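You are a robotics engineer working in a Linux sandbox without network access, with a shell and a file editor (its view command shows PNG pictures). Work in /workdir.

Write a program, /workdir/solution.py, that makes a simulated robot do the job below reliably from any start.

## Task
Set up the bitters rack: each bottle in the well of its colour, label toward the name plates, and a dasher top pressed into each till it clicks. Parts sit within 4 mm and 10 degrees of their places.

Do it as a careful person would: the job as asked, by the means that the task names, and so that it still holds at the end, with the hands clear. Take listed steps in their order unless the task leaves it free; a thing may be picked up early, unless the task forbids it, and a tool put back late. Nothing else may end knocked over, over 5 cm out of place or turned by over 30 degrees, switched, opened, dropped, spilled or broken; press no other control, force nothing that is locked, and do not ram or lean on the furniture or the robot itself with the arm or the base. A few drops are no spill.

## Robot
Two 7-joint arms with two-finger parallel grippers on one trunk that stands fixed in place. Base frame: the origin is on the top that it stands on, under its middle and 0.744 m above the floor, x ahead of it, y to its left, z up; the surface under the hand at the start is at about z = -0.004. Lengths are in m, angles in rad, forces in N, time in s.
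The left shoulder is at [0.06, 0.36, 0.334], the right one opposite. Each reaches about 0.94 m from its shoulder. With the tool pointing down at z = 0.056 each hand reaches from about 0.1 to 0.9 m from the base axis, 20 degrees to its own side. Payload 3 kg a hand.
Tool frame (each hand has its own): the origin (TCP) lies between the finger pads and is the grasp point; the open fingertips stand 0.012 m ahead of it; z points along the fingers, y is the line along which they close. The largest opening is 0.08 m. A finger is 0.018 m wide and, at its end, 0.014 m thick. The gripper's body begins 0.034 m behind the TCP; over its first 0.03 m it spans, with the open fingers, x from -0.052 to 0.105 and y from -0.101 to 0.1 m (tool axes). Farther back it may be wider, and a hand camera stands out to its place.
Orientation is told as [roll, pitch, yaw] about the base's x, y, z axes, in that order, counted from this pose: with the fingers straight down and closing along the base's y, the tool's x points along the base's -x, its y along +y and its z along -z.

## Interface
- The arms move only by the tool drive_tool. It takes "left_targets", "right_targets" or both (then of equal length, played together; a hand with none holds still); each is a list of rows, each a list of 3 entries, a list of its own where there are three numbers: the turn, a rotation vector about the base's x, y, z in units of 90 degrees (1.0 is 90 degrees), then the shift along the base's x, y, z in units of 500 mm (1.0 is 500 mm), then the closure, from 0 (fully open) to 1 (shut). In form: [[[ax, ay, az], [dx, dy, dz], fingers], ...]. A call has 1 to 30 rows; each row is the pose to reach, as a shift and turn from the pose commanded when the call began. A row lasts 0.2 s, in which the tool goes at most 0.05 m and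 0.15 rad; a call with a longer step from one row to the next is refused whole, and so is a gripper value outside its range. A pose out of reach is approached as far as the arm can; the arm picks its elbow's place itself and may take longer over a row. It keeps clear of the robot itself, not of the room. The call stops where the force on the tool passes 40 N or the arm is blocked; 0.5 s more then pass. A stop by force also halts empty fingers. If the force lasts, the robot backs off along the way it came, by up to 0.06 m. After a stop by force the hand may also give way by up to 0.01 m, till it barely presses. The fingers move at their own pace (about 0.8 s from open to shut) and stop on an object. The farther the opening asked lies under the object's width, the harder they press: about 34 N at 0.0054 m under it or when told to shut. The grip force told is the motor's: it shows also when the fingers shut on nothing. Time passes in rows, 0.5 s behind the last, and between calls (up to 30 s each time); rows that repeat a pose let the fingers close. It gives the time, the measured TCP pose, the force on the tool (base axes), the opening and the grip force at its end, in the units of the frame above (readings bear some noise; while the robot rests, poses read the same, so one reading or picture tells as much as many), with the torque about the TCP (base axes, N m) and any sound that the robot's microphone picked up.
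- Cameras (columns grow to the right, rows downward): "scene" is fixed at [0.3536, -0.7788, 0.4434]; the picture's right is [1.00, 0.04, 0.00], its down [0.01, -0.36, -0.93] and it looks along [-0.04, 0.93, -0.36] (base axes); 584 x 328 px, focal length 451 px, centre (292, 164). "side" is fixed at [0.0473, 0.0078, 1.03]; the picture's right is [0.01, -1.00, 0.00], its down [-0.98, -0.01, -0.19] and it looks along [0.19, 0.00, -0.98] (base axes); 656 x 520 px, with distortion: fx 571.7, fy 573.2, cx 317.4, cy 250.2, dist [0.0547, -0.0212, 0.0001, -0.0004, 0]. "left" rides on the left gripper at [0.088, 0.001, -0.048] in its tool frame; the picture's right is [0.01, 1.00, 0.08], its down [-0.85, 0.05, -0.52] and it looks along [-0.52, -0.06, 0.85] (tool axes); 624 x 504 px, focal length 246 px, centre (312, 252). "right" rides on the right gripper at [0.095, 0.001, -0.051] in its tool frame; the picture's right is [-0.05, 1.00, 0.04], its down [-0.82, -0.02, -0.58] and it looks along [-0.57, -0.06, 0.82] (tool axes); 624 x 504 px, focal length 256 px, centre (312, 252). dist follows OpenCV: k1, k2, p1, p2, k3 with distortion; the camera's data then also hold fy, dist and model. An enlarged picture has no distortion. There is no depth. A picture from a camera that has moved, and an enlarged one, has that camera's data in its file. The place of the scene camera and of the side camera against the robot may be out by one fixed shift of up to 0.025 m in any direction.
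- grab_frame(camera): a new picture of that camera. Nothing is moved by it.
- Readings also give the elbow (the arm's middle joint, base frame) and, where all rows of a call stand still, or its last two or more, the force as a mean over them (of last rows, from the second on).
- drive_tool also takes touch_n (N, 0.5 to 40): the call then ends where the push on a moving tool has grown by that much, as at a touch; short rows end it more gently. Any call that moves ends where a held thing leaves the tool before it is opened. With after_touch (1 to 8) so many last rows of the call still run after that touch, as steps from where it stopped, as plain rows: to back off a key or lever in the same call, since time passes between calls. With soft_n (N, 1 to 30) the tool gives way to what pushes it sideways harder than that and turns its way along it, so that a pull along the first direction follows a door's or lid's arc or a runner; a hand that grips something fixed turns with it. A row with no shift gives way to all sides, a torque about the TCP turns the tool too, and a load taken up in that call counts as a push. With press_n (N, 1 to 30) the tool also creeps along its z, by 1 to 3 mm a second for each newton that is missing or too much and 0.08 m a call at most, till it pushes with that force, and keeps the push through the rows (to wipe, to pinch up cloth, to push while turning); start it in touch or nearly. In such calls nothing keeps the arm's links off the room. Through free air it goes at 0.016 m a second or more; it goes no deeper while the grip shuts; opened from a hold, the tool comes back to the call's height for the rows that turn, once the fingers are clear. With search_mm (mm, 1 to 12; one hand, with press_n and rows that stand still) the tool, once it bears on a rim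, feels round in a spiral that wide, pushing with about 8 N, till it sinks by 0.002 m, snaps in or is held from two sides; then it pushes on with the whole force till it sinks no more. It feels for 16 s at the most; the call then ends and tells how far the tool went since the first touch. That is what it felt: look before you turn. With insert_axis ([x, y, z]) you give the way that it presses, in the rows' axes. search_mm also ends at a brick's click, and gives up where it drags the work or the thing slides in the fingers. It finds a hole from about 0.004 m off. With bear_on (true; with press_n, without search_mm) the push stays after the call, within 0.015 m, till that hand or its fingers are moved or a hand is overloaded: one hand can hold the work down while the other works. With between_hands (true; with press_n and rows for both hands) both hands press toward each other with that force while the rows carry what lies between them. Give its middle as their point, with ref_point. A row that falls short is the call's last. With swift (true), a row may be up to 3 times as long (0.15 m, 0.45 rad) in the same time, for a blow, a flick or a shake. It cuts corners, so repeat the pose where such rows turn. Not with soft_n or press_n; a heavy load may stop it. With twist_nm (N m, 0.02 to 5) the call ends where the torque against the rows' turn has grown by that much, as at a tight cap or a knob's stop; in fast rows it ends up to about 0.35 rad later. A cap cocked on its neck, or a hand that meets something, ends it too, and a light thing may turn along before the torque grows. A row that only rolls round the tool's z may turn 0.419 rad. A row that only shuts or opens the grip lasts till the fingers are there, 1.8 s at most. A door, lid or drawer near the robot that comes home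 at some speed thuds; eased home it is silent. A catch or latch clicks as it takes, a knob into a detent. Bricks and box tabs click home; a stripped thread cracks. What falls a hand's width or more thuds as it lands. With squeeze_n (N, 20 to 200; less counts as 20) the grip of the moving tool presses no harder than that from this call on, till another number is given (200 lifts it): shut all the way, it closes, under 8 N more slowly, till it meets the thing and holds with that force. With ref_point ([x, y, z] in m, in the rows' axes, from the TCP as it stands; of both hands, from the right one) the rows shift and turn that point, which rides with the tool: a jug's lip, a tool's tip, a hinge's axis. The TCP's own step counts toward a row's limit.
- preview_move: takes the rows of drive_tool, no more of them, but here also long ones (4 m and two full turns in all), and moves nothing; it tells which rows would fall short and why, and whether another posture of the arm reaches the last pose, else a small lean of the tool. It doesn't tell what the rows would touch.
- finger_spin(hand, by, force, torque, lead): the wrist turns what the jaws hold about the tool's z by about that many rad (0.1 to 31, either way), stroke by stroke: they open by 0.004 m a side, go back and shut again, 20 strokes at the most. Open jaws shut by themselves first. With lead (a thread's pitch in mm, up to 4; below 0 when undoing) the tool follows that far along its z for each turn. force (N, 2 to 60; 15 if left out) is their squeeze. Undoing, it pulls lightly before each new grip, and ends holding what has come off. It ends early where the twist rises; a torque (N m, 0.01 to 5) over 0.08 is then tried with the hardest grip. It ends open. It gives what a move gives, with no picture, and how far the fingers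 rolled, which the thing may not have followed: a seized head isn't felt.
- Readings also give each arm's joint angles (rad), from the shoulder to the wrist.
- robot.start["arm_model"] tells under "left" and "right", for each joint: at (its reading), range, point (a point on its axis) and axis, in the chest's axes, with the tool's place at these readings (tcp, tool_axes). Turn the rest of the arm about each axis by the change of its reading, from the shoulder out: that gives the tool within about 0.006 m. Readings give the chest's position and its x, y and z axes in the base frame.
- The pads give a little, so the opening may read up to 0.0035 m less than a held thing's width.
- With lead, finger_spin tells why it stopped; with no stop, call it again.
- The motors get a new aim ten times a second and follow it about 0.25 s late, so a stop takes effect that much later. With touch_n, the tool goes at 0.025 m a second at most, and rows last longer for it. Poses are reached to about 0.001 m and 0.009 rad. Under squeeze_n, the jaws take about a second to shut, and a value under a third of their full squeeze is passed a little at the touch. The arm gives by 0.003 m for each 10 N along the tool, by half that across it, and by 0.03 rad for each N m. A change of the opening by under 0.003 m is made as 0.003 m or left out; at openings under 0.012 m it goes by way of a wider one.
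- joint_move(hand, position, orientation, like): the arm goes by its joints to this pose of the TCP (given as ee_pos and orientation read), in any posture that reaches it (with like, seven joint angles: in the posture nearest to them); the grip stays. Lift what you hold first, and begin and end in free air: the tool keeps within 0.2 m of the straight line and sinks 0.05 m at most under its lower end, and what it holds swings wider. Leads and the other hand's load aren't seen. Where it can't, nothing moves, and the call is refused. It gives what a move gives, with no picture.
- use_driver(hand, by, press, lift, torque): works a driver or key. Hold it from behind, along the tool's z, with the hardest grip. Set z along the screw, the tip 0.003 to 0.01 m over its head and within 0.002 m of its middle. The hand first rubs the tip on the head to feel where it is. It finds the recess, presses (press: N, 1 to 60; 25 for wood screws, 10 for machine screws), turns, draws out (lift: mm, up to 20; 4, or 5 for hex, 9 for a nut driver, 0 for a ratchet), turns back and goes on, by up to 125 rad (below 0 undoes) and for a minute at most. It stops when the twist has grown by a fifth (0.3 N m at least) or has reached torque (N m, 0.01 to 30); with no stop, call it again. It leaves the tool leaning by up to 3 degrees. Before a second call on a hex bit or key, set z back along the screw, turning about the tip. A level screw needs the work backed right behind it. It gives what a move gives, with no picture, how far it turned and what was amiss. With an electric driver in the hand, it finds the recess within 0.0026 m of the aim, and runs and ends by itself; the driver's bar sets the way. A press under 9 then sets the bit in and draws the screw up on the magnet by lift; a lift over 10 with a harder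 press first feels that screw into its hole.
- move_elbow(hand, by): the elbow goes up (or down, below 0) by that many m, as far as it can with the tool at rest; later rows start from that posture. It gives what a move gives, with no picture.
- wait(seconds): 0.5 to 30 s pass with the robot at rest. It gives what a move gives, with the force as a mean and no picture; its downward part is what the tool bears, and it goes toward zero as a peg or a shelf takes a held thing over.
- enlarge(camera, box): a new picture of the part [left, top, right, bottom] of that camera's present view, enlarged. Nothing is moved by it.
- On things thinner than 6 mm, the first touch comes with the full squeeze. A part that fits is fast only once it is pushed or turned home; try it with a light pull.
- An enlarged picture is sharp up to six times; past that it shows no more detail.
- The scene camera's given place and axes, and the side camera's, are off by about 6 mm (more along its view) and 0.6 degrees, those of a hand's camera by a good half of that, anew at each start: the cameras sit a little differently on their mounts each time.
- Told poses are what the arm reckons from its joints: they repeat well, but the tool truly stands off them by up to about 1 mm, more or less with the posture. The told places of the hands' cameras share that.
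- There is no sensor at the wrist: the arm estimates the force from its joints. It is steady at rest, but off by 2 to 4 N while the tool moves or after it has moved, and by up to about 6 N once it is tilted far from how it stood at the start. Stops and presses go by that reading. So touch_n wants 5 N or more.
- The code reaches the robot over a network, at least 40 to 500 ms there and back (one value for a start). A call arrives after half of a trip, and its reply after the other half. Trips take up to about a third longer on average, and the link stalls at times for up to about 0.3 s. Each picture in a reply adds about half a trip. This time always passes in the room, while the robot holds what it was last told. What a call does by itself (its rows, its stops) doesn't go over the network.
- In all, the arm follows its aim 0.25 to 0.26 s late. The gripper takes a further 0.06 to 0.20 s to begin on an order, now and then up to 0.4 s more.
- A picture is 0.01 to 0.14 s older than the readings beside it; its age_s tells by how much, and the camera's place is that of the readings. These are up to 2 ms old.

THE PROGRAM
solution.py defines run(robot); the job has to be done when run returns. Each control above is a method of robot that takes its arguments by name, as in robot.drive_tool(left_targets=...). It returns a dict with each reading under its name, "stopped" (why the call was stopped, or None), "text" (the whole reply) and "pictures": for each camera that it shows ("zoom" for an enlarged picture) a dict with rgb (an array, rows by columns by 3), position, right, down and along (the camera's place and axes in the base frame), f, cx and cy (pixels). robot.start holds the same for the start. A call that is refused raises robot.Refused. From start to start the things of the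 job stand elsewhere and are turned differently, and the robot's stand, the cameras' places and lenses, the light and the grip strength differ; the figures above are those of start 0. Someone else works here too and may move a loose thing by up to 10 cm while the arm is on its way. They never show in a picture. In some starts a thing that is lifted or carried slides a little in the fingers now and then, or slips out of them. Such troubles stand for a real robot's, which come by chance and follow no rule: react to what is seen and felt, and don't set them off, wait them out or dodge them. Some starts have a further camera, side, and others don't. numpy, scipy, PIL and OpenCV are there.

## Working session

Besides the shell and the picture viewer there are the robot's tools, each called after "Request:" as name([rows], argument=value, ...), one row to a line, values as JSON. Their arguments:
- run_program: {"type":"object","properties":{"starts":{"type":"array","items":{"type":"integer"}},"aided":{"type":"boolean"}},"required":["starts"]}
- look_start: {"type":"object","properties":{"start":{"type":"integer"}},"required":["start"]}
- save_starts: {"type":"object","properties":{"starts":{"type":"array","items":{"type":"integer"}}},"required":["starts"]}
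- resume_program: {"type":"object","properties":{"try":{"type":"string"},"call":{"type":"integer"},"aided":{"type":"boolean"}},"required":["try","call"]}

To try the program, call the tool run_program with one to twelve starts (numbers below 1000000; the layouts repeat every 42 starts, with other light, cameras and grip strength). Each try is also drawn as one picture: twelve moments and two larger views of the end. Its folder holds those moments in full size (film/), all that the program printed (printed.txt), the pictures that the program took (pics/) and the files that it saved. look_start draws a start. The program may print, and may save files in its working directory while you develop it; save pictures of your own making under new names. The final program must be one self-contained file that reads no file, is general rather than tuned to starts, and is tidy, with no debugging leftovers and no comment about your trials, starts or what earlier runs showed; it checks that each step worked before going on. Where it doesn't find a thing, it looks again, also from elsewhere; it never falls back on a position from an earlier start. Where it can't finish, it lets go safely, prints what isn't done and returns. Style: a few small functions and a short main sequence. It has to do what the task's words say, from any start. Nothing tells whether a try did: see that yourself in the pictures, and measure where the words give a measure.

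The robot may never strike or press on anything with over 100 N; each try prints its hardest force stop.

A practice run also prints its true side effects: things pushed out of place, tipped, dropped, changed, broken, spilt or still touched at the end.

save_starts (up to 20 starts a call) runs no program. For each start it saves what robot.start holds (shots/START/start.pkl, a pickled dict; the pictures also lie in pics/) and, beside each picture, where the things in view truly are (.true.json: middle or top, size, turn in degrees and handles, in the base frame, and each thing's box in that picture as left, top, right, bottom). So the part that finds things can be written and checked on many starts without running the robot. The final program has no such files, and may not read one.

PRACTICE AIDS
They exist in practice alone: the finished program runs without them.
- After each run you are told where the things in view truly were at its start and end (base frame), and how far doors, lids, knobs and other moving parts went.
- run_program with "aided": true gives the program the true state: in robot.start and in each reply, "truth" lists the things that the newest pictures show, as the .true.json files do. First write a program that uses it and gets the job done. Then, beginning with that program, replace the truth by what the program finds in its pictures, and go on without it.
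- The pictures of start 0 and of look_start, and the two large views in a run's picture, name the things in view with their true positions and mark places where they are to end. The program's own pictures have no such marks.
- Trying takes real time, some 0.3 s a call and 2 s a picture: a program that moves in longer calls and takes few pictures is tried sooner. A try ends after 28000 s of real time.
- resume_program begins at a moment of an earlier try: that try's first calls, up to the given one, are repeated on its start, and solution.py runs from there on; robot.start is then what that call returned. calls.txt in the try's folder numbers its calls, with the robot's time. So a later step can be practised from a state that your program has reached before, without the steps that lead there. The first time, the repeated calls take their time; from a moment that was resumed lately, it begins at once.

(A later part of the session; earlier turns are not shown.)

```bash
cd /workdir/dev; cat p1_geo.py p2_arm.py
```

```text
"""Sets up the bitters rack: each bottle into its well, then a dasher top pressed into each.

The hand cameras find the parts by fitting their outlines. A bottle is carried by its neck.
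A top is picked with the hand tilted, stood in a neck, and pressed home with the fingertips.
"""
from dataclasses import dataclass, field, replace
from itertools import product

import cv2
import numpy as np
from numpy.linalg import inv, norm
from scipy import ndimage
from scipy.optimize import least_squares, linear_sum_assignment
from scipy.sparse.csgraph import dijkstra
from scipy.spatial.transform import Rotation

X, Y, UP = np.eye(3)
DOWNWARD = np.diag([-1.0, 1.0, -1.0, 1.0])
FLAVOURS = ("orange", "celery", "cherry", "lemon", "lavender")
RNG = np.random.default_rng(0)


class Setback(Exception):
    """A step went otherwise than planned, so the table has to be looked at again."""


# ---------------------------------------------------------------- geometry

def frame(shift=(0, 0, 0), turn=(0, 0, 0)):
    """The pose with this position and this rotation vector."""
    pose = np.eye(4)
    pose[:3, :3] = Rotation.from_rotvec(turn).as_matrix()
    pose[:3, 3] = shift
    return pose


def pose_with(position, *axes):
    return frame(position, Rotation.from_matrix(np.transpose(axes)).as_rotvec())


def spin(axis, degrees):
    return frame(turn=axis * np.radians(degrees))


def raised(pose, height):
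    return frame(UP * height) @ pose


def carried(pose, points):
    """Points given in a pose, or in a stack of poses, as the outer frame has them."""
    return points @ np.swapaxes(pose[..., :3, :3], -1, -2) + pose[..., None, :3, 3]


def turn_between(start, end):
    return Rotation.from_matrix(end[..., :3, :3] @ np.swapaxes(start[..., :3, :3], -1, -2)).as_rotvec()


def lying(position, heading):
    """The pose of a thing on its side: its z points along the heading, its x up."""
    return frame(position, UP * heading) @ spin(Y, 90) @ spin(UP, 180)


def grid(*axes):
    return np.array(list(product(*axes)), float)


class Part:
    """A convex piece, lofted through rounded rectangles (z, half x, half y, radius) in mm."""

    def __init__(self, *sections, at=np.eye(4)):
        sections = np.array(sections) / 1000
        angles = np.radians([quarter + step for quarter in range(0, 360, 90) for step in range(0, 91, 15)])
        corners = np.repeat([[1, 1], [-1, 1], [-1, -1], [1, -1]], 7, axis=0)
        rings = [np.c_[corners * [hx - r, hy - r] + r * np.c_[np.cos(angles), np.sin(angles)], np.full(28, z)]
                 for z, hx, hy, r in sections]
        self.points = carried(at, np.unique(np.vstack(rings).round(6), axis=0))
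        low, high = sections[[0, -1], 0]
        widest = sections[sections[:, 1].argmax()]
        self.half, self.radius = np.r_[widest[1:3], (high - low) / 2], widest[3]
        self.to_middle = inv(at @ frame(UP * (low + high) / 2))

    def distance(self, points):
        """How far the points are from the piece's bounding prism."""
        out = np.maximum(abs(carried(self.to_middle, points)) - self.half + [self.radius, self.radius, 0], 0)
        return np.hypot(np.maximum(np.hypot(out[..., 0], out[..., 1]) - self.radius, 0), out[..., 2])


def turned(*profile, at=np.eye(4)):
    return Part(*[(z, r, r, r) for z, r in profile], at=at)


def slab(half_x, half_y, low, high, at=np.eye(4)):
    return Part((low, half_x, half_y, 0), (high, half_x, half_y, 0), at=at)


# Shapes at their nominal size. Labels and name plates lie toward a shape's -y.
TOP = [turned((-19.2, 5.1), (-17.7, 6.1), (-7.6, 6.5)), turned((-7.6, 11), (3, 11), (5.6, 4)),
       turned((4.5, 3.7), (19.2, 2.2))]
BOTTLE = [Part((0, 20, 20, 5), (72, 20, 20, 5), (86, 10, 10, 10)), turned((86, 10.2), (104, 10.2))]
RACK = [slab(175, 49, 0, 38)]
PLATES = [slab(27.2, 11, 39.1, 39.3, frame([0.0694 * k, -0.032, 0])) for k in range(-2, 3)]
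WELLS = np.array([[0.0694 * k, 0.013, 0.0135] for k in range(-2, 3)])
LEAFLET = [slab(217, 1, 0, 325, spin(X, -32)), slab(100, 50, 0, 150, frame(Y * 0.15))]
BLOCK = [slab(106, 21, 0, 16)]
BLOCK_ON_EDGE = [slab(106, 8, 0, 42)]
COLLAR_RADIUS, SPOUT_TIP, NECK_GRIP, TOP_SEAT = 0.011, 0.019, 0.099, 0.1135
WELL_DEPTH, CORK_DEPTH = 0.025, 0.0105

ROBOT_BODY = [turned((-10, 55), (55, 55)), turned((55, 44), (102, 44)), slab(95, 29, 102, 122, frame(X * -0.025)),
              turned(*[(z, 25) for z in range(0, 901, 100)], at=frame([-0.005, 0, 0.12]) @ spin(Y, -11.5))]
ROBOT_BODY += [part for y in (0.36, -0.36) for part in (
    turned((-10, 70), (60, 70), at=frame([0.06, y, 0])), turned((60, 62), (280, 62), at=frame([0.06, y, 0])),
    slab(88, 92, -10, 20, frame([-0.018, y, 0])), slab(75, 72, 20, 100, frame([-0.01, y, 0])))]
# The robot's own guard keeps the hands this far from the bases of the arms.
GUARDED = [turned((low, radius), (high, radius), at=frame([0.06, y, 0]))
           for y in (0.36, -0.36) for low, high, radius in ((-10, 190, 81), (15, 170, 92), (32, 150, 101))]
OUT_OF_SIGHT = [slab(100, 2000, 0, 2000, frame(X * -0.33)), slab(2000, 2000, 900, 2000)]
# The table stands in a corner of the room, with a wall behind it and one to its left.
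TABLE, TABLE_HALF = [slab(2000, 2000, -100, 0)], np.array([0.438, 0.672])
WALLS = [slab(500, 2000, 0, 2000, frame(X * 0.95)), slab(2000, 500, 0, 2000, frame(Y * 1.34))]

# Rough colours, as red, green and blue.
TABLE_TOP, PAPER, BRASS = (78, 88, 100), (200, 190, 172), (135, 95, 38)
DARK_WOOD, PALE_WOOD = (98, 64, 42), (205, 155, 105)
LIQUIDS = dict(zip(FLAVOURS, ((195, 118, 52), (140, 152, 68), (160, 58, 56), (192, 166, 78), (106, 72, 124))))
INKS = dict(zip(FLAVOURS, ((215, 120, 35), (75, 155, 80), (200, 65, 58), (205, 180, 40), (120, 72, 165))))
LIQUID, SHOULDER = (Part((low, 20.2, 20.2, 7.4), (70.5, 20.2, 20.2, 7.4), (85, 11, 11, 11)) for low in (6.2, 67))
COLUMN = Part((6.2, 19.6, 19.6, 7), (66, 19.6, 19.6, 7))
BAND = turned((85, 11), (92.7, 11))


@dataclass
class Look:
    """How a part shows in pictures from between two elevations: by its colour, as brighter, or by any contrast."""
    part: Part
    colour: tuple
    shine: float = 0.0
    contrast: float = 0.0
    lowest: float = -90
    highest: float = 90


@dataclass(eq=False)
class Thing:
    """Something on the table: the room that the hands leave around it, and other poses it may have till it is known."""
    name: str
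    parts: list
    pose: np.ndarray
    size: float = 1.0
    margin: float = 0.003
    looks: list = ()
    guesses: list = ()
    known: bool = False

    @property
    def place(self):
        return self.pose[:3, 3]

    @property
    def middle(self):
        return (self.extent().min(axis=0) + self.extent().max(axis=0)) / 2

    @property
    def upright(self):
        return self.pose[2, 2] > 0.9

    def point(self, local):
        return carried(self.pose, np.atleast_2d(local) * self.size).reshape(np.shape(local))

    def distance(self, points):
        local = carried(inv(self.pose), points) / self.size
        return self.size * np.min([part.distance(local) for part in self.parts], axis=0)

    def extent(self):
        points = np.vstack([part.points for part in self.parts]) * self.size
        return np.vstack([carried(pose, points) for pose in (self.pose, *self.guesses)])

    def same_place(self, other):
        return norm(self.extent() - other.extent(), axis=1).max() < 0.015


ROBOT, GUARD = Thing("robot", ROBOT_BODY, np.eye(4)), Thing("guard", GUARDED + OUT_OF_SIGHT, np.eye(4), margin=0.002)


def walls_at(table_pose):
    return Thing("walls", WALLS, table_pose, margin=0.025)


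def bottle_at(flavour, pose, size):
    """A bottle. From above, its glass shoulder takes on the colour of the liquid."""
    looks = [Look(COLUMN, LIQUIDS[flavour], highest=18), Look(LIQUID, LIQUIDS[flavour], lowest=14),
             Look(SHOULDER, LIQUIDS[flavour], shine=0.4, lowest=10), Look(BAND, INKS[flavour], lowest=-35)]
    return Thing(f"{flavour} bottle", BOTTLE, pose, size, looks=looks)


def top_at(pose, size):
    looks = [Look(part, BRASS, contrast=0.25, highest=highest) for part, highest in zip(TOP, (45, 90, 90))]
    return Thing("top", TOP, pose, size, looks=looks)


def seated_top(pose, size):
    """A top whose cork is out of sight in a neck."""
    top = top_at(pose, size)
    return replace(top, looks=top.looks[1:])


def crowding(centres, radii, things, reach):
    """For each set of spheres, a cost for coming near the things; infinite inside their margins."""
    middle = centres.mean(axis=1)
    bulk = (norm(centres - middle[:, None], axis=2) + radii).max(axis=1)
    cost = np.zeros(len(centres))
    for thing in things:
        near = thing.distance(middle) < bulk + thing.margin + 3 * reach
        cost[near] += gap_cost((thing.distance(centres[near]) - radii).min(axis=1) - thing.margin, reach)
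    return cost


def gap_cost(gap, reach):
    return np.where(gap > 0, np.exp(-abs(gap) / reach), np.inf)


# ---------------------------------------------------------------- the arms

LINK_RADII = np.array([60, 60, 60, 60, 60, 57, 57, 58, 58, 58, 45, 36, 36, 60, 52, 50, 50, 47]) / 1000
LINK_PLAY = np.array([15] * 13 + [12, 5, 0, 3, 5]) / 1000
PALM = np.array([(x, y, -41, 7) for x in (-14, 0, 14) for y in range(-96, 97, 12)]) / 1000
CASING = np.array([(0, y, -57, 23) for y in range(-80, 81, 20)] + [(0, y, -82, 31) for y in range(-72, 73, 24)]
                  + [(-41, 0, -58, 16), (-41, 0, -73, 16), (45, 0, -90, 12), (70, 0, -78, 14),
                     (30, 60, -125, 32), (0, -82, -115, 25)]) / 1000
FINGER = np.array([(x, y, z, 3) for x in (-6, 0, 6) for y in (3, 11) for z in (-5, 2, 9)]
                  + [(0, 14, -16, 9), (0, 17, -26, 11)]) / 1000


class Arm:
    """One arm: its kinematics, its shape as spheres, and the commands that move it."""

    def __init__(self, robot, name):
        self.robot, self.name, self.side = robot, name, 1 if name == "left" else -1
        self.reading, self.held, self.origin, self.closure = robot.start, None, None, 0.0
        model, chest = robot.start["arm_model"][name], np.array(robot.start["chest position"])
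        self.zero, (self.low, self.high) = np.array(model["at"]), np.array(model["range"]).T
        self.points, self.axes = model["point"] + chest, model["axis"] / norm(model["axis"], axis=1)[:, None]
        self.tool = pose_with(model["tcp"] + chest, *model["tool_axes"])
        self.lens = robot.start["pictures"][name]
        self.mount = inv(self.pose) @ camera_pose(self.lens)
        self.mount_error = np.zeros((2, 3))
        self.aim = self.pose
        self.rest, self.trail, self.barred, self.snapped = self.joints, [], [], False

    @property
    def pose(self):
        turn = Rotation.from_euler("xyz", self.reading[self.name + "_orientation"]).as_rotvec()
        return frame(self.reading[self.name + "_ee_pos"], turn) @ DOWNWARD

    @property
    def joints(self):
        return np.array(self.reading[self.name + "_joint angles"])

    @property
    def width(self):
        return self.reading[self.name + "_width"]

    def chain(self, postures):
        """The tool's pose and each joint's point and axis, for each posture."""
        pose = np.tile(np.eye(4), (len(postures), 1, 1))
        step, points, axes = pose.copy(), [], []
        for angle, point, axis in zip((postures - self.zero).T, self.points, self.axes):
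            points.append(pose[:, :3] @ np.r_[point, 1])
            axes.append(pose[:, :3, :3] @ axis)
            step[:, :3, :3] = Rotation.from_rotvec(angle[:, None] * axis).as_matrix()
            step[:, :3, 3] = point - step[:, :3, :3] @ point
            pose = pose @ step
        return pose @ self.tool, np.stack(points, 1), np.stack(axes, 1)

    def solve(self, goals, postures, rounds=30):
        """Postures that reach the goals, found from these seeds, and which of them succeed."""
        middle, half = (self.high + self.low) / 2, (self.high - self.low) / 2
        stops = np.where(half < 2, half - 0.05, np.pi)
        for left in range(rounds, 0, -1):
            pose, points, axes = self.chain(postures)
            error = np.c_[(goals - pose)[:, :3, 3], 0.3 * turn_between(pose, goals)]
            rates = joint_rates(pose, points, axes)
            jacobian = rates.transpose(0, 2, 1)
            ease = -0.15 * (left > 8) * ((postures - middle) / half)[..., None] ** 9
            push = np.linalg.solve(jacobian @ rates + 2e-4 * np.eye(6), error[..., None] - jacobian @ ease)
            step = (rates @ push + ease)[..., 0]
            postures = postures + step / np.maximum(1, abs(step).max(axis=1, keepdims=True) / 0.5)
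            postures = middle + np.clip((postures - middle + np.pi) % (2 * np.pi) - np.pi, -stops, stops)
        return postures, (norm(error, axis=1) < 5e-4) & (self.slack(postures) > 0.049)

    def slack(self, postures):
        return np.minimum(postures - self.low, self.high - postures).min(axis=1)

    def links(self, postures):
        """The tool's poses and the centres of the links' spheres, from the shoulder to the flange."""
        pose, points, axes = self.chain(postures)
        _, shoulder, upper, elbow, _, wrist, flange = points.transpose(1, 0, 2)
        _, lift, _, bend, fore, tilt, _ = axes.transpose(1, 0, 2)
        centres = [shoulder + d * lift for d in (-0.07, 0.07)]
        centres += [shoulder + k * (upper - shoulder) for k in (0.35, 0.55, 0.78)]
        centres += [elbow + d * bend for d in (-0.055, 0.055)]
        centres += [wrist + back * self.side * fore + out * tilt for back, out in (
            (0.33, 0), (0.28, 0), (0.23, 0), (0.18, 0.045), (0.125, 0.08), (0.07, 0.09), (0, 0.07), (0, 0))]
        centres += [flange - back * pose[:, :3, 2] for back in (0.14, 0.09, 0.035)]
        return pose, np.stack(centres, 1)

    def casing(self):
        return np.vstack([CASING, np.r_[self.mount[:3] @ [0, 0, -0.012, 1], 0.024]])

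    def hand(self, opening):
        """The hand as spheres (x, y, z, radius) in the tool's frame."""
        finger = FINGER + [0, opening / 2, 0, 0]
        return np.vstack([PALM, self.casing(), finger, finger * [1, -1, 1, 1]])

    def hand_thing(self):
        """The part of the hand that its own camera sees."""
        parts = [slab(22, 104, -60, -34)]
        for side in (-1, 1):
            parts += [slab(9, 7.5, -8, 12, frame(Y * side * (self.width / 2 + 0.0075))),
                      slab(11, 13, -36, -6, frame(Y * side * (self.width / 2 + 0.016)))]
        return Thing("hand", parts, self.pose)

    def load(self):
        """The held thing where it now is; its own pose is kept in the tool's frame."""
        return replace(self.held, pose=self.pose @ self.held.pose)

    def is_at(self, goal, tolerance):
        return norm((goal - self.pose)[:3, 3]) < tolerance and norm(turn_between(goal, self.pose)) < 10 * tolerance

    def note(self, reply, goal):
        """Takes in a reply, and makes sure that what was held still is."""
        self.reading = reply
        self.snapped |= "snap" in (reply.get("heard") or "")
        arrived = self.is_at(goal, 0.003)
        self.aim = goal if arrived and not reply["stopped"] else self.pose
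        if self.held and (self.width < 0.002 or "left the tool" in (reply["stopped"] or "")):
            lost, self.held = self.held, None
            lost.pose = self.origin[-1] @ lost.pose
            raise Setback(f"the {lost.name} left the fingers")
        return arrived

    def rows(self, poses):
        return {self.name + "_targets": [
            [(turn_between(self.aim, pose) * 2 / np.pi).tolist(), (2 * (pose - self.aim)[:3, 3]).tolist(), self.closure]
            for pose in poses]}

    def trace(self, poses, **options):
        """Takes the tool through the poses; tells whether it got to the last."""
        if len(poses) > 30:
            return self.trace(poses[:30], **options) and self.trace(poses[30:], **options)
        return self.note(self.robot.drive_tool(**self.rows(poses), **options), poses[-1])

    def drive(self, goal, step=0.012, **options):
        """Moves the tool straight to the goal; tells whether it got there."""
        shift, turn = (goal - self.aim)[:3, 3], self.aim[:3, :3].T @ turn_between(self.aim, goal)
        count = int(max(norm(shift) / step, norm(turn) / 0.1)) + 1
        way = [frame(shift * k) @ self.aim @ frame(turn=turn * k) for k in np.arange(1, count + 1) / count]
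        return self.trace(way, **options)

    def grip(self, opening):
        self.closure = 1 - opening / 0.08
        self.trace([self.aim])

    def glide(self, posture):
        """Moves slowly, in rows, along the way that the joints would take to the posture, if rows can get there."""
        way = self.chain(np.linspace(self.joints, posture, 200))[0]
        rows = np.cumsum(np.maximum(norm(np.diff(way[:, :3, 3], axis=0), axis=1) / 0.018,
                                    norm(turn_between(way[:-1], way[1:]), axis=1) / 0.09))
        way = way[1:][np.searchsorted(rows, np.linspace(0, rows[-1], int(rows[-1]) + 2)[1:])]
        if "short by" not in self.robot.preview_move(**self.rows(way[::-1 - len(way) // 30][::-1]))["text"]:
            self.trace(way)

    def swing(self, posture):
        """Moves to the posture: by the joints, but gliding with a load or where that is refused."""
        goal = self.chain(posture[None])[0][0]
        angles = Rotation.from_matrix((goal @ DOWNWARD)[:3, :3]).as_euler("xyz")
        self.trail.append(self.joints)
        if self.held:
            self.glide(posture)
        try:
            if not self.held or not self.reading["stopped"] and abs(self.joints - posture).max() > 0.15:
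                self.note(self.robot.joint_move(hand=self.name, position=goal[:3, 3].tolist(),
                                                orientation=angles.tolist(), like=posture.tolist()), goal)
        except self.robot.Refused:
            self.glide(posture)
        if self.reading["stopped"] or not self.is_at(goal, 0.01):
            self.barred.append(posture)
            raise Setback(f"the {self.name} arm fell short of its goal")


def joint_rates(pose, points, axes):
    """How each joint shifts and turns the tool."""
    return np.concatenate([np.cross(axes, pose[:, None, :3, 3] - points), 0.3 * axes], 2)


def camera_pose(picture):
    return pose_with(picture["position"], picture["right"], picture["down"], picture["along"])


@dataclass
class World:
    """What is known of the table. Bottles are kept by flavour, and so are the tops that stand in them."""
    arms: list
    fixtures: list
    table_pose: np.ndarray = None
    rack: Thing = None
    flavours: list = FLAVOURS
    bottles: dict = field(default_factory=dict)
    tops: dict = field(default_factory=dict)
    loose_tops: list = field(default_factory=list)
    racked: set = field(default_factory=set)
    clicked: set = field(default_factory=set)
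    setbacks: int = 0

    @property
    def height(self):
        return self.rack.place[2] if self.rack else 0.0

    @property
    def size(self):
        return self.rack.size if self.rack else 1.0

    @property
    def unracked(self):
        return [flavour for flavour in self.flavours if flavour not in self.racked]

    @property
    def untopped(self):
        return [flavour for flavour in self.flavours if flavour not in self.tops]

    def on_table(self, points, border=0.0):
        return (abs(carried(inv(self.table_pose), points)[..., :2]) < TABLE_HALF - border).all(axis=-1)

    def well(self, flavour):
        """Where that bottle is to stand."""
        return self.rack.pose @ frame(WELLS[self.flavours.index(flavour)] * self.size)

    def seat(self, flavour):
        """Where a top stands in that bottle."""
        return self.bottles[flavour].pose @ frame(UP * TOP_SEAT * self.size)

    def follow_rack(self):
        """Puts what stands in the rack where the rack now is."""
        for flavour in self.racked:
            self.bottles[flavour].pose = self.well(flavour)
        for flavour, top in self.tops.items():
            top.pose = self.seat(flavour)

    def forget(self, thing):
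        """Strikes a thing that is not where it was thought to be from what has been found and done."""
        self.racked = {flavour for flavour in self.racked if self.bottles[flavour] is not thing}
        self.tops = {flavour: top for flavour, top in self.tops.items() if top is not thing and flavour in self.racked}
        self.loose_tops = [top for top in self.loose_tops if top is not thing]
        self.clicked &= set(self.tops)

    def things(self):
        things = self.rack, *self.fixtures, *self.bottles.values(), *self.tops.values(), *self.loose_tops
        return [thing for thing in things if thing]

    def obstacles(self, but=None):
        skipped = [but] + [arm.held for arm in self.arms]
        table = Thing("table", TABLE, frame(UP * self.height), margin=0.001)
        return [thing for thing in self.things() if thing not in skipped] + [ROBOT, GUARD, table]
```

```bash
cd /workdir/dev; cat p3_plan.py
```

```text
# ---------------------------------------------------------------- planning

HOVER = 0.045


def link_gaps(world, arm, postures, things, other_at_rest=True):
    """For each posture, the room that its links have to spare: from the other arm, each other and each thing."""
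    pose, links = arm.links(postures)
    other = next(each for each in world.arms if each is not arm)
    other_pose, other_links = other.links((other.rest if other_at_rest else other.joints)[None])
    mine = np.concatenate([links, carried(pose, arm.casing()[:, :3])], 1)
    theirs = np.concatenate([other_links, carried(other_pose, other.casing()[:, :3])], 1)
    radii = np.r_[LINK_RADII, arm.casing()[:, 3]]

    def gap(first, spheres, second):
        apart = norm(mine[:, first, None] - spheres[:, None, second], axis=3)
        return (apart - radii[first, None] - radii[second]).min(axis=(1, 2))

    return np.transpose([
        gap(slice(4, None), theirs, slice(None)) - 0.04,
        np.minimum(gap(slice(13, None), mine, slice(0, 5)) - 0.015, gap(slice(18, None), mine, slice(7, 13)) - 0.005),
        *[(thing.distance(links) - LINK_RADII - LINK_PLAY)[:, 4:].min(axis=1) - thing.margin for thing in things]])


def posture_cost(arm, postures, gaps):
    """A cost for narrow gaps, and for being like a posture that has given trouble."""
    return (4 * gap_cost(gaps[:, 0], 0.035) + gap_cost(gaps[:, 1], 0.015) + gap_cost(gaps[:, 2:], 0.025).sum(axis=1)
            + sum(5 * np.exp(-norm(postures - barred, axis=1) / 0.3) for barred in arm.barred))


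def reach(world, arm, goals, hovers, costs, things, opening=0.08, room=0.008):
    """For each tool pose, entered from its hover: what that costs, and the best posture at the hover."""
    hand, sight = arm.hand(opening), np.linspace(0.4, 0.9, 6)[:, None] * arm.mount[:3, 3]
    costs = costs + np.minimum(crowding(carried(goals, sight), 0.003, things, 0.003), 3)
    for poses, weight in ((goals, 2.5), (hovers, 0.5)):
        costs = costs + weight * crowding(carried(poses, hand[:, :3]), hand[:, 3], things, room)
    best = np.argsort(costs - RNG.exponential(1.0, len(goals)))[:min(120, np.isfinite(costs).sum())]
    result, postures = np.full(len(goals), np.inf), np.zeros((len(goals), 7))
    if len(best) == 0:
        return result, postures
    index = np.repeat(best, min(80, 1800 // len(best)))
    seeds = RNG.uniform([-1, -0.6, -1, 1.6, -1.5, 0.2, -3.6], [1, 0.9, 1, 2.7, 1.5, 1.9, 2.0], (len(index), 7))
    seeds[1::5, 4:] = seeds[1::5, 4:] * [1, -0.4, 1] + [np.pi, 0, np.pi]
    wrists = goals[index, :3] @ [0, 0, -0.2, 1] - arm.points[0]
    seeds[:, 0] += np.arctan2(wrists[:, 1], wrists[:, 0]) * arm.axes[0, 2]
    low, solved = arm.solve(goals[index], seeds)
    high, lifted = arm.solve(hovers[index], low, rounds=5)
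    for k, cost in zip(*rate_postures(world, arm, low, high, solved & lifted, things)):
        if costs[index[k]] + cost < result[index[k]]:
            result[index[k]], postures[index[k]] = costs[index[k]] + cost, high[k]
    return result, postures


def rate_postures(world, arm, low, high, solved, things):
    """Prefers postures with room, that move freely, elbow up, on the arm's own side and near the present one."""
    usable = np.flatnonzero(solved & (abs(high - low).max(axis=1) < 0.45))
    if len(usable) == 0:
        return [], []
    low, high = low[usable], high[usable]
    pose, points, axes = arm.chain(low)
    freedom = np.linalg.svd(joint_rates(pose, points, axes), compute_uv=False)[:, -1]
    cost = sum(posture_cost(arm, each, link_gaps(world, arm, each, things)) for each in (low, high))
    cost += 2 * np.exp(-np.minimum(arm.slack(low), arm.slack(high)) / 0.12) + 2 * abs(high - low).max(axis=1)
    cost += 4 * gap_cost(freedom - 0.02, 0.025) + 0.08 * (low[:, 0] ** 4 + low[:, 4] ** 4)
    cost += 2 * (0.66 - points[:, 3, 2]) + 2 * np.maximum(-arm.side * points[:, 5, 1], 0)
    return usable, cost + 0.1 * norm(high - arm.joints, axis=1)


def best_posture(world, arms, goals, hovers, costs=0.0, opening=0.08):
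    """The arm that best reaches one of the goals, its posture at the hover, and which goal that is."""
    choices = [(*reach(world, arm, goals, hovers, costs, world.obstacles(), opening), arm) for arm in arms]
    costs, postures, arm = min(choices, key=lambda choice: choice[0].min())
    if np.isinf(costs.min()):
        raise Setback("no posture of the arm reaches there")
    return arm, postures[costs.argmin()], costs.argmin()


def passing_cost(world, arm, ends):
    """A function that rates postures on the way between the ends. They may come as near things as the ends do."""
    spheres = arm.hand(arm.width)
    if arm.held:
        load = arm.held.point(np.vstack([part.points[::3] for part in arm.held.parts]))
        spheres = np.vstack([spheres, np.c_[load, np.full(len(load), 0.004)]])
    at_ends = carried(arm.chain(ends)[0], spheres[:, :3])
    things = [replace(thing, margin=min(thing.margin, (thing.distance(at_ends) - spheres[:, 3]).min() - 0.001))
              for thing in world.obstacles()]
    leeway = np.maximum(0.003 - link_gaps(world, arm, ends, things, False).min(axis=0), 0)

    def rate(postures):
        poses = arm.chain(postures)[0]
        cost = 12 * crowding(carried(poses, spheres[:, :3]), spheres[:, 3], things, 0.025)
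        cost += 3 * posture_cost(arm, postures, link_gaps(world, arm, postures, things, False) + leeway)
        drop = (poses @ arm.held.pose)[:, 2, 3] - world.height if arm.held else 0.0
        return cost + 150 * drop ** 2

    return rate


def leg_cost(start, end, rate):
    """What a straight move of the joints costs: its length, weighted by how near it passes things."""
    length = abs(end - start).max()
    return 0.3 + length * (1 + rate(np.linspace(start, end, int(length / 0.06) + 4)[1:-1]).mean())


def route(world, arm, goal):
    """Postures that lead clear of everything to the goal: over raised ones and, if need be, earlier and random ones."""
    ends = np.array([arm.joints, goal])
    nodes, rate, costs = list(ends), passing_cost(world, arm, ends), np.zeros((80, 80))
    for height in (0.06, 0.14, 0.26):
        postures, solved = arm.solve(raised(arm.chain(ends)[0], height), ends, rounds=14)
        nodes += list(postures[solved])
    for earlier in (arm.trail[-3:] + [arm.rest], [], [], []):
        for i, j in zip(*np.triu_indices(len(nodes), 1)):
            costs[i, j] = costs[i, j] or leg_cost(nodes[i], nodes[j], rate)
        total, before = dijkstra(costs, directed=False, indices=0, return_predecessors=True)
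        if np.isfinite(total[1]):
            path = [1]
            while before[path[0]] != 0:
                path.insert(0, before[path[0]])
            return [nodes[k] for k in path]
        nodes += earlier
        for bias, scatter in (([1, 1, 1], 0.4), ([6, 0.3, 1], 0.2), ([0.3, 6, 1], 0.2)):
            spare = RNG.dirichlet(bias, 100) @ [*ends, arm.rest] + RNG.normal(0, scatter, (100, 7))
            spare = spare[arm.slack(spare) > 0.05]
            nodes += list(spare[np.argsort(rate(spare))[:4]])
    arm.barred.append(goal)
    raise Setback(f"the {arm.name} arm has no clear way")


def follow(arm, start, posture):
    """Swings to the posture in pieces that take the tool nearly straight; gives up where the elbow strays."""
    way = arm.chain(np.linspace(start, posture, 9))[0][:, :3, 3]
    bulge = norm(way - np.linspace(way[0], way[-1], 9), axis=1).max()
    sag = way[[0, -1], 2].min() - way[:, 2].min()
    if bulge > 0.1 or sag > 0.025 or abs(posture - start).max() > (1.0 if arm.held else 2.8):
        return follow(arm, start, (start + posture) / 2) and follow(arm, (start + posture) / 2, posture)
    arm.swing(posture)
    strayed = abs(arm.joints - posture).max() > 0.2
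    if strayed:
        arm.barred.append(posture)
    return not strayed


def lead(world, arm, goal):
    """Takes the tool to where that posture has it, planning the way anew if the elbow strays."""
    for _ in range(4):
        for posture in route(world, arm, goal):
            if not follow(arm, arm.joints, posture):
                break
        if arm.is_at(arm.chain(goal[None])[0][0], 0.01):
            return
    raise Setback(f"the {arm.name} arm does not keep to its way")


def travel(world, arm, goal):
    """Takes the arm to a posture, after sending the other one to its rest."""
    for mover in sorted(world.arms, key=lambda each: each is arm):
        target = goal if mover is arm else mover.rest
        if abs(mover.joints - target).max() > (0.01 if mover is arm else 0.2):
            lead(world, mover, target)


def widen_rests(world):
    """Turns each arm's rest outward, out of the other one's way, as far as the walls allow."""
    for arm in world.arms:
        rests = grid(np.linspace(0, -0.9, 10), *arm.rest[1:, None])
        costs = posture_cost(arm, rests, link_gaps(world, arm, rests, world.fixtures)) + rests[:, 0]
        arm.rest = rests[costs.argmin()]


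@dataclass
class Grips:
    """Ways to hold a thing: the tool's poses and their hovers in the thing's frame, and their costs."""
    poses: np.ndarray
    hovers: np.ndarray
    costs: np.ndarray
    opening: float


@dataclass
class Pick:
    """How one hand picks a thing up, so that it can also put it where it belongs."""
    cost: float
    thing: Thing
    arm: Arm
    grip: np.ndarray
    hover: np.ndarray
    opening: float
    posture: np.ndarray
    places: np.ndarray
    place_costs: np.ndarray


def cheapest(picks):
    return min((pick for pick in picks if pick and np.isfinite(pick.cost)), key=lambda pick: pick.cost, default=None)


def plan_pick(world, thing, families, places=(), place_costs=0.0):
    """The best pick with one of the grips that also reaches one of the places, if any are given; or None."""
    things, picks = world.obstacles(but=thing), []
    for arm, grips in product(world.arms, families):
        body, poses = np.vstack([PALM, arm.casing()]), thing.pose @ grips.poses
        costs = grips.costs + crowding(carried(poses, body[:, :3]), body[:, 3], [thing], 0.001)
        costs, postures = reach(world, arm, poses, thing.pose @ grips.hovers, costs, things, grips.opening)
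        usable = np.argsort(costs)[:min(np.isfinite(costs).sum(), 3 + 1500 // (1 + len(places)))]
        if len(usable) == 0:
            continue
        costs = costs[usable, None]
        if len(places):
            goals = (np.array(places) @ grips.poses[usable, None]).reshape(-1, 4, 4)
            costs = (costs + np.zeros(len(places)) + place_costs).ravel()
            costs = reach(world, arm, goals, raised(goals, HOVER), costs, things, grips.opening)[0]
        k = usable[costs.reshape(len(usable), -1).min(axis=1).argmin()]
        picks.append(Pick(costs.min(), thing, arm, grips.poses[k], grips.hovers[k], grips.opening, postures[k],
                          places, place_costs))
    return cheapest(picks)


def neck_grips(bottle):
    """Grips round a bottle's neck, from any side; the straighter the better."""
    ways = grid(range(0, 360, 15), (-50, -30, -15, 0, 15, 30, 45))
    poses = np.array([raised(spin(UP, turn) @ spin(Y, tilt) @ DOWNWARD, NECK_GRIP * bottle.size + abs(tilt) * 5e-5)
                      for turn, tilt in ways])
    return Grips(poses, frame(bottle.pose[2, :3] * HOVER) @ poses, abs(ways[:, 1]) / 20, 0.042)


def grips_from_above(thing, ways, costs, width, sink):
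    """Grips on a lying thing, with the fingertips `sink` below its axis.

    Each way is a place along the axis, a turn about the vertical, a shift toward the wrist, and a tilt.
    """
    level = inv(thing.pose) @ lying(thing.place, np.arctan2(thing.pose[1, 2], thing.pose[0, 2]))
    poses, tips = [], grid((-0.009, 0.009), [0], [0.012])
    for along, turn, shift, tilt in ways * [thing.size, 1, thing.size, 1]:
        pose = frame(UP * along) @ spin(X, turn) @ frame(UP * shift) @ spin(Y, 90 - tilt) @ spin(X, 180)
        poses.append(level @ frame(-X * (sink * thing.size + carried(pose, tips)[:, 0].min())) @ pose)
    return Grips(np.array(poses), poses @ frame(-UP * HOVER), costs, width * thing.size + 0.011)


def body_grips(bottle, slants=(0,)):
    """Grips across a fallen bottle, best near its middle and leaning toward its neck. The first can stand it up."""
    turns, tilts = np.r_[slants, np.add(slants, 180)], (45, 35, 20, 0, -15, -24, -32)
    ways = grid((0.101, 0.066, 0.055, 0.035, 0.018), turns, [0], tilts)
    turn, tilt = np.radians(ways[:, [1, 3]].T)
    costs = 25 * abs(ways[:, 0] - 0.06) + 3 * abs(np.sin(turn)) + 7 * (1 - np.cos(turn) * np.sin(tilt))
    return grips_from_above(bottle, ways, costs, 0.055 + max(slants) / 4000, 0.009)


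def setting_grips(top):
    """Grips on the collar, leaning so far toward the spout that the top can be stood in a neck."""
    ways = grid([0.0025], [0], [0], (45, 37, 28))
    return grips_from_above(top, ways, (45 - ways[:, 3]) / 30, 2 * COLLAR_RADIUS, 0.0077)


def shifting_grips(top):
    """Grips for laying a top elsewhere: best across its collar, else from end to end, slantwise or by one end."""
    turns, backward = range(0, 360, 15), (-27, -25.5, -24, -21, -15)
    ways = np.vstack([grid([0], turns, [0], (-25, -18, -10, 0, 10, 20, 30, 38, 45)),
                      grid([0], turns, [0.009], (30, 42)),
                      grid([0], turns, [-0.009], backward), grid([0], (-8, 0, 8), (-0.0105, -0.012), backward)])
    _, turn, shift, tilt = ways.T
    slant = abs((turn + 90) % 180 - 90)
    ways[:, 0] = 0.013 * np.sign(shift * np.cos(np.radians(turn))) * (slant < 50)
    costs = np.interp(slant, [0, 30, 45, 60, 90], [0, 2, 3.5, 3, 1]) * np.where(shift, 2.5, 1)
    costs += abs(tilt) / 90 + 3 * (shift / 0.009) ** 2
    return [grips_from_above(top, ways[kind], costs[kind], width, 0.0077)
            for kind, width in ((slant < 20, 2 * COLLAR_RADIUS), (slant > 20, 2 * SPOUT_TIP))]


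def seats(world):
    """The flavours, poses and costs of the ways a top can stand in a bottle; middle ones first, while there is room."""
    return list(zip(*[(flavour, world.seat(flavour) @ spin(UP, turn), 0.5 * abs(world.flavours.index(flavour) - 2))
                      for flavour in world.untopped for turn in range(0, 360, 10)]))


def free_places(world, thing):
    """Poses on the table, turned at random, with room for the thing around them."""
    places = grid(np.arange(0.16, 0.46, 0.03), np.arange(-0.42, 0.43, 0.03), [world.height])
    gaps = [other.distance(places) for other in world.obstacles(but=thing) if other.parts is not TABLE]
    room = 0.027 + norm((thing.extent() - thing.middle)[:, :2], axis=1).max()
    free = (np.min(gaps, axis=0) > room) & world.on_table(places, 0.15)
    return np.array([frame(place, UP * heading) for place in places[free]
                     for heading in RNG.uniform(0, 2 * np.pi, 5)])


def plan_shift(world, thing):
    """A pick that lays a top or a fallen bottle where it is handy for setting it upright in its place; or None."""
    later = filled(world)
    if thing.parts is TOP:
        families, grips = shifting_grips(thing), setting_grips(thing)
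        places, things = seats(later)[1], later.obstacles(thing)
    else:
        families, grips = [body_grips(thing, range(-40, 41, 20))], body_grips(thing)
        places, things = free_places(world, thing), world.obstacles(thing)
    spots = free_places(world, thing) @ frame(-np.r_[thing.middle[:2], world.height]) @ thing.pose
    goals, costs = np.array(places) @ grips.poses[0], np.inf
    for arm in world.arms:
        setting = reach(world, arm, goals, raised(goals, HOVER), 0, things, grips.opening)[0].min()
        picking = reach(world, arm, spots @ grips.poses[0], spots @ grips.hovers[0], 0, things, room=0.02)[0]
        costs = np.minimum(costs, setting + picking)
    handy, costs = np.isfinite(costs), costs + 2 * norm(spots[:, :3, 3] - thing.place, axis=1)
    return plan_pick(world, thing, families, spots[handy], costs[handy]) if handy.any() else None


def filled(world):
    """The world as it will be with every bottle in its well."""
    return replace(world, bottles={key: replace(bottle, pose=world.well(key)) for key, bottle in world.bottles.items()})


def lookout(arm, eye, target, across):
    """The tool's pose that puts its camera at the eye, looking at the target, the picture's right near `across`."""
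    along = (np.array(target) - eye) / norm(np.array(target) - eye)
    down = np.cross(along, across) / norm(np.cross(along, across))
    return pose_with(eye, np.cross(down, along), down, along) @ spin(X, -10) @ inv(arm.mount)
```

```bash
cd /workdir/dev; cat p4_look.py
```

```text
# ---------------------------------------------------------------- pictures

def tones(rgb):
    """Colours as a point in the colour wheel and the logarithm of their brightness."""
    rgb = np.float32(rgb) + 8
    bright = rgb.max(axis=-1, keepdims=True)
    return np.concatenate([rgb / bright @ np.float32([[1, 0], [-0.5, 0.866], [-0.5, -0.866]]), np.log(bright)], -1)


def unlike(seen, colour, cast=0.0):
    """How far the tones are from the colour under that cast; it may be somewhat paler or deeper."""
    hue = tones(colour)[:2] + cast
    depth = np.clip(seen[..., :2] @ hue / (hue @ hue), 0.85, 1.3)
    return norm(seen[..., :2] - depth[..., None] * hue, axis=-1)


def cast_of(seen, colour):
    """The slight colour cast that best explains why the colour shows as these tones."""
    seen = seen[np.isfinite(seen[..., 0])]
    cast = np.median(seen - tones(colour), axis=0)[:2] if len(seen) else np.zeros(2)
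    return cast / max(1, norm(cast) / 0.2)


class View:
    """A picture from a hand's camera."""

    def __init__(self, arm, picture):
        self.arm, self.told, self.rgb = arm, camera_pose(picture), picture["rgb"]
        self.focal, self.centre = picture["f"], np.array([picture["cx"], picture["cy"]]) - 0.5
        self.tones = tones(cv2.GaussianBlur(np.float32(self.rgb), (0, 0), 0.6))
        self.hand = arm.hand_thing()

    def local(self, points):
        return carried(inv(self.told @ frame(*self.arm.mount_error)), points)

    def project(self, points):
        local = self.local(points)
        return self.centre + self.focal * local[..., :2] / np.maximum(local[..., 2:], 1e-3)

    def sample(self, pixels):
        """The tones at rows of pixels; not a number where they are hidden or outside the picture."""
        return cv2.remap(self.tones, np.float32(pixels), None, cv2.INTER_LINEAR, borderValue=(np.nan,) * 3)

    def hide(self, things, border=0.002):
        for thing in things:
            for part in thing.parts:
                points = thing.point(part.points + border * np.sign(part.points - part.points.mean(axis=0)))
                pixels = self.project(points[self.local(points)[:, 2] > 0.01])
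                if len(pixels):
                    cv2.fillConvexPoly(self.tones, cv2.convexHull(np.int32(pixels.round())), (np.nan,) * 3)
        return self


def wide_view(arm):
    return View(arm, arm.robot.grab_frame(camera=arm.name)["pictures"][arm.name])


def close_view(arm, points, border=12):
    """An enlarged picture of the part of the view that holds the points."""
    lens, size = arm.lens, np.array(arm.lens["rgb"].shape[1::-1])
    local = carried(inv(arm.pose @ arm.mount @ frame(*arm.mount_error)), points)
    pixels = [lens["cx"], lens["cy"]] + lens["f"] * local[:, :2] / np.maximum(local[:, 2:], 1e-3)
    half = size * np.clip(((np.ptp(pixels, axis=0) / 2 + border) / size).max(), 1 / 12, 0.49)
    middle = np.clip((pixels.min(axis=0) + pixels.max(axis=0)) / 2, half, size - half)
    box = np.r_[middle - half, middle + half].astype(int).tolist()
    return View(arm, arm.robot.enlarge(camera=arm.name, box=box)["pictures"]["zoom"])


def view_of(world, arm, thing):
    """A close view of the thing, with all that may stand in front of it hidden."""
    view = close_view(arm, thing.extent())
    eye = view.told[None, :3, 3]
    nearer = [other for other in world.things() if other.looks and other is not world.rack and other is not thing
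              and (thing is world.rack or other.distance(eye) < thing.distance(eye))]
    return view.hide([view.hand] + [arm.load() if other is arm.held else other for other in nearer])


def aim_camera(world, arms, thing, target, eyes, costs, heading=None):
    """Takes a camera to the best of the eyes from which nothing hides the target; returns its arm."""
    sights = target + (eyes - target)[:, None] * np.linspace(0.1, 0.9, 20)[:, None]
    opaque = [other for other in world.obstacles(but=thing) if other is not GUARD]
    costs = costs + np.minimum(4 * crowding(sights, 0.0, opaque, 0.015), 6) + 20 * np.maximum(0.16 - eyes[:, 0], 0)
    turns, choices = np.arange(0, 360, 30), []
    costs = costs[:, None] + (0 * turns if heading is None else 6 - 6 * np.cos(np.radians(turns - heading)))
    for arm in arms:
        goals = np.array([lookout(arm, eye, target, spin(UP, turn)[:3, 1]) for eye in eyes for turn in turns])
        totals, postures = reach(world, arm, goals, goals, costs.ravel(), world.obstacles(), room=0.03)
        choices.append((totals.min(), arm, postures[totals.argmin()]))
    cost, arm, posture = min(choices, key=lambda choice: choice[0])
    if np.isinf(cost):
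        raise Setback(f"no camera gets near the {thing.name}")
    travel(world, arm, posture)
    return arm


def dome(target, distance, azimuths, leans):
    """Points at a distance above a target, at these azimuths and leans from the vertical, in degrees."""
    return np.array([target + distance * (spin(UP, azimuth) @ spin(Y, lean))[:3, 2]
                     for azimuth, lean in product(azimuths, leans)])


# ---------------------------------------------------------------- fitting outlines

ON_TABLE = np.array([0.01, 0.01, 0, 0, 0, 0.5])
NUDGED = np.array([0.001, 0.001, 0, 0, 0, 0.005])
HELD = np.array([0.0012, 0.0006, 0.0012, 0.002, 0.003, 0.02])
SLIPPED = np.array([0.0015, 0.0006, 0.0015, 0.005, 0.05, 0.1])
SPANS = 0.014, 0.008, 0.005, 0.003, 0.002, 0.0012
CONVINCING = 0.3


def outline(view, thing, part):
    """Points spread evenly along the part's outline, in the thing's frame, and the outline's normals in the picture."""
    pixels, depths = view.project(thing.point(part.points)), abs(view.local(thing.point(part.points))[:, 2])
    corners = cv2.convexHull(np.float32(pixels), returnPoints=False)[:, 0]
    corners = np.r_[corners, corners[0]]
    lengths = np.r_[0, np.cumsum(norm(np.diff(pixels[corners], axis=0), axis=1) * depths[corners[1:]] / view.focal)]
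    stations = np.arange(0, lengths[-1] - 1e-6, lengths[-1] ** 0.5 / 130)
    share, side = np.modf(np.interp(stations, lengths, range(len(lengths))))
    first, second = corners[side.astype(int)], corners[side.astype(int) + 1]
    normals = (pixels[second] - pixels[first]) @ [[0, -1], [1, 0]]
    points = part.points[first] + share[:, None] * (part.points[second] - part.points[first])
    return points, normals / norm(normals, axis=1, keepdims=True)


def find_edges(view, thing, span):
    """The outline's points in sight, their normals, the pixels near them where the part ends, and how sharply."""
    found, kernel, across = [], np.sin(np.arange(-6, 7) * np.pi / 7) / 4.4, np.linspace(-1.3, 1.3, 53)[:, None]
    for look in thing.looks:
        sight = view.told[:3, 3] - thing.point(look.part.points.mean(axis=0))
        if not look.lowest <= np.degrees(np.arcsin(0.999 * sight @ thing.pose[:3, 2] / norm(sight))) <= look.highest:
            continue
        points, normals = outline(view, thing, look.part)
        reach_px = np.maximum(span * view.focal / view.local(thing.point(points))[:, 2:], 2.0)
        lines = view.project(thing.point(points))[:, None] + (reach_px * normals)[:, None] * across
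        seen = view.sample(lines)
        stray = unlike(seen, look.colour, cast_of(seen[:, 10:20:3], look.colour))
        hue, light = ndimage.correlate1d([stray, seen[..., 2]], kernel)
        step = hue - look.shine * light + look.contrast * np.minimum(abs(light), 0.5)
        best = 6 + np.nan_to_num(step * np.hanning(73)[10:-10] ** 0.5)[:, 6:-6].argmax(axis=1)
        keep = np.flatnonzero(np.isfinite(step[:, 26]))
        found.append((points[keep], normals[keep], lines[keep, best[keep]], np.nan_to_num(step[keep, best[keep]])))
    points, normals, pixels, steps = map(np.concatenate, zip(*found))
    return points, normals, pixels, np.clip((steps - 0.02) / 0.1, 0, 1)


def misses(view, thing, points, normals, pixels, _):
    """How far the outline's points are from their edges, in m."""
    places = thing.point(points)
    return ((view.project(places) - pixels) * normals).sum(axis=1) * view.local(places)[:, 2] / view.focal


def agreement(view, thing):
    """The share of the thing's outline that the picture bears out; not a number if too little is in sight."""
    edges = find_edges(view, thing, 0.0025)
    return np.mean(edges[3] / (1 + (misses(view, thing, *edges) / 0.0008) ** 2)) if len(edges[3]) > 25 else np.nan


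def settle(views, thing, adjust, count, spans):
    """Finds the `count` numbers, each of about unit size, with which `adjust` lays the outline on the edges."""
    def residuals(trial):
        adjust(trial)
        off = np.concatenate([misses(view, thing, *found) for view, found in zip(views, edges)]) / (0.3 * span)
        return np.r_[np.concatenate([found[3] for found in edges]) * np.sign(off) * np.log1p(off ** 2) ** 0.5, trial]

    values = np.zeros(count)
    for span in spans:
        edges = [find_edges(view, thing, span) for view in views]
        values = least_squares(residuals, values, method="lm", ftol=1e-3).x
        adjust(values)


def fit(view, thing, spread, axes, spans):
    """A copy of the thing, shifted and turned by about the spread in those axes to match the picture."""
    def adjust(values):
        moved.pose = axes @ frame(*(values * spread).reshape(2, 3)) @ inv(axes) @ thing.pose

    moved = replace(thing)
    settle([view], moved, adjust, 6, spans)
    return moved


def locate(view, thing, poses=(), spread=ON_TABLE, axes=None):
    """Gives the thing the best pose that a fit from its own or one of the poses finds; returns how well that agrees."""
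    fits = [fit(view, replace(thing, pose=pose), spread, frame(pose[:3, 3]) if axes is None else axes, SPANS[first:])
            for pose in (thing.pose, *poses) for first in (0, 2, 4)]
    scores = [agreement(view, each) for each in fits]
    aslant = np.array([0.3 < each.pose[2, 2] < 0.95 for each in fits])
    best = (np.nan_to_num(scores) - 0.1 * aslant).argmax()
    if scores[best] > CONVINCING:
        thing.pose = fits[best].pose
    return scores[best]


def calibrate(world, views):
    """Finds how the cameras sit on their brackets, together with the rack's pose and size."""
    def adjust(values):
        for arm, error in zip(world.arms, values[:12].reshape(2, 2, 3)):
            arm.mount_error = error * [[0.004], [0.006]]
        rack.pose, rack.size = start @ frame(values[12:15] * 0.01, UP * values[15] * 0.05), size + 0.04 * values[16]

    rack, start, size = world.rack, world.rack.pose, world.rack.size
    settle(views, rack, adjust, 17, (0.012, 0.009, 0.006, 0.004, 0.003, 0.003))
    rack.known = True


def label_ink(view, bottle):
    """For each of the bottle's four faces, the share of fine dark print; not a number if it is out of sight."""
    patch, shares = grid(np.arange(-24, 24) / 2000, [-0.0205], np.arange(78, 128) / 2000), []
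    for turn in range(0, 360, 90):
        face = replace(bottle, pose=bottle.pose @ spin(UP, turn))
        bright = view.sample(view.project(face.point(patch)).reshape(48, -1, 2))[..., 2]
        paper = np.minimum(ndimage.grey_closing(bright, (1, 13)), ndimage.grey_closing(bright, (13, 1)))
        sight = view.told[:3, 3] - face.point(patch.mean(axis=0))
        faced = -face.pose[:3, 1] @ sight > 0.2 * norm(sight) and np.isfinite(bright).all()
        shares.append(np.mean(paper - bright > 0.06) if faced else np.nan)
    return np.array(shares)
```

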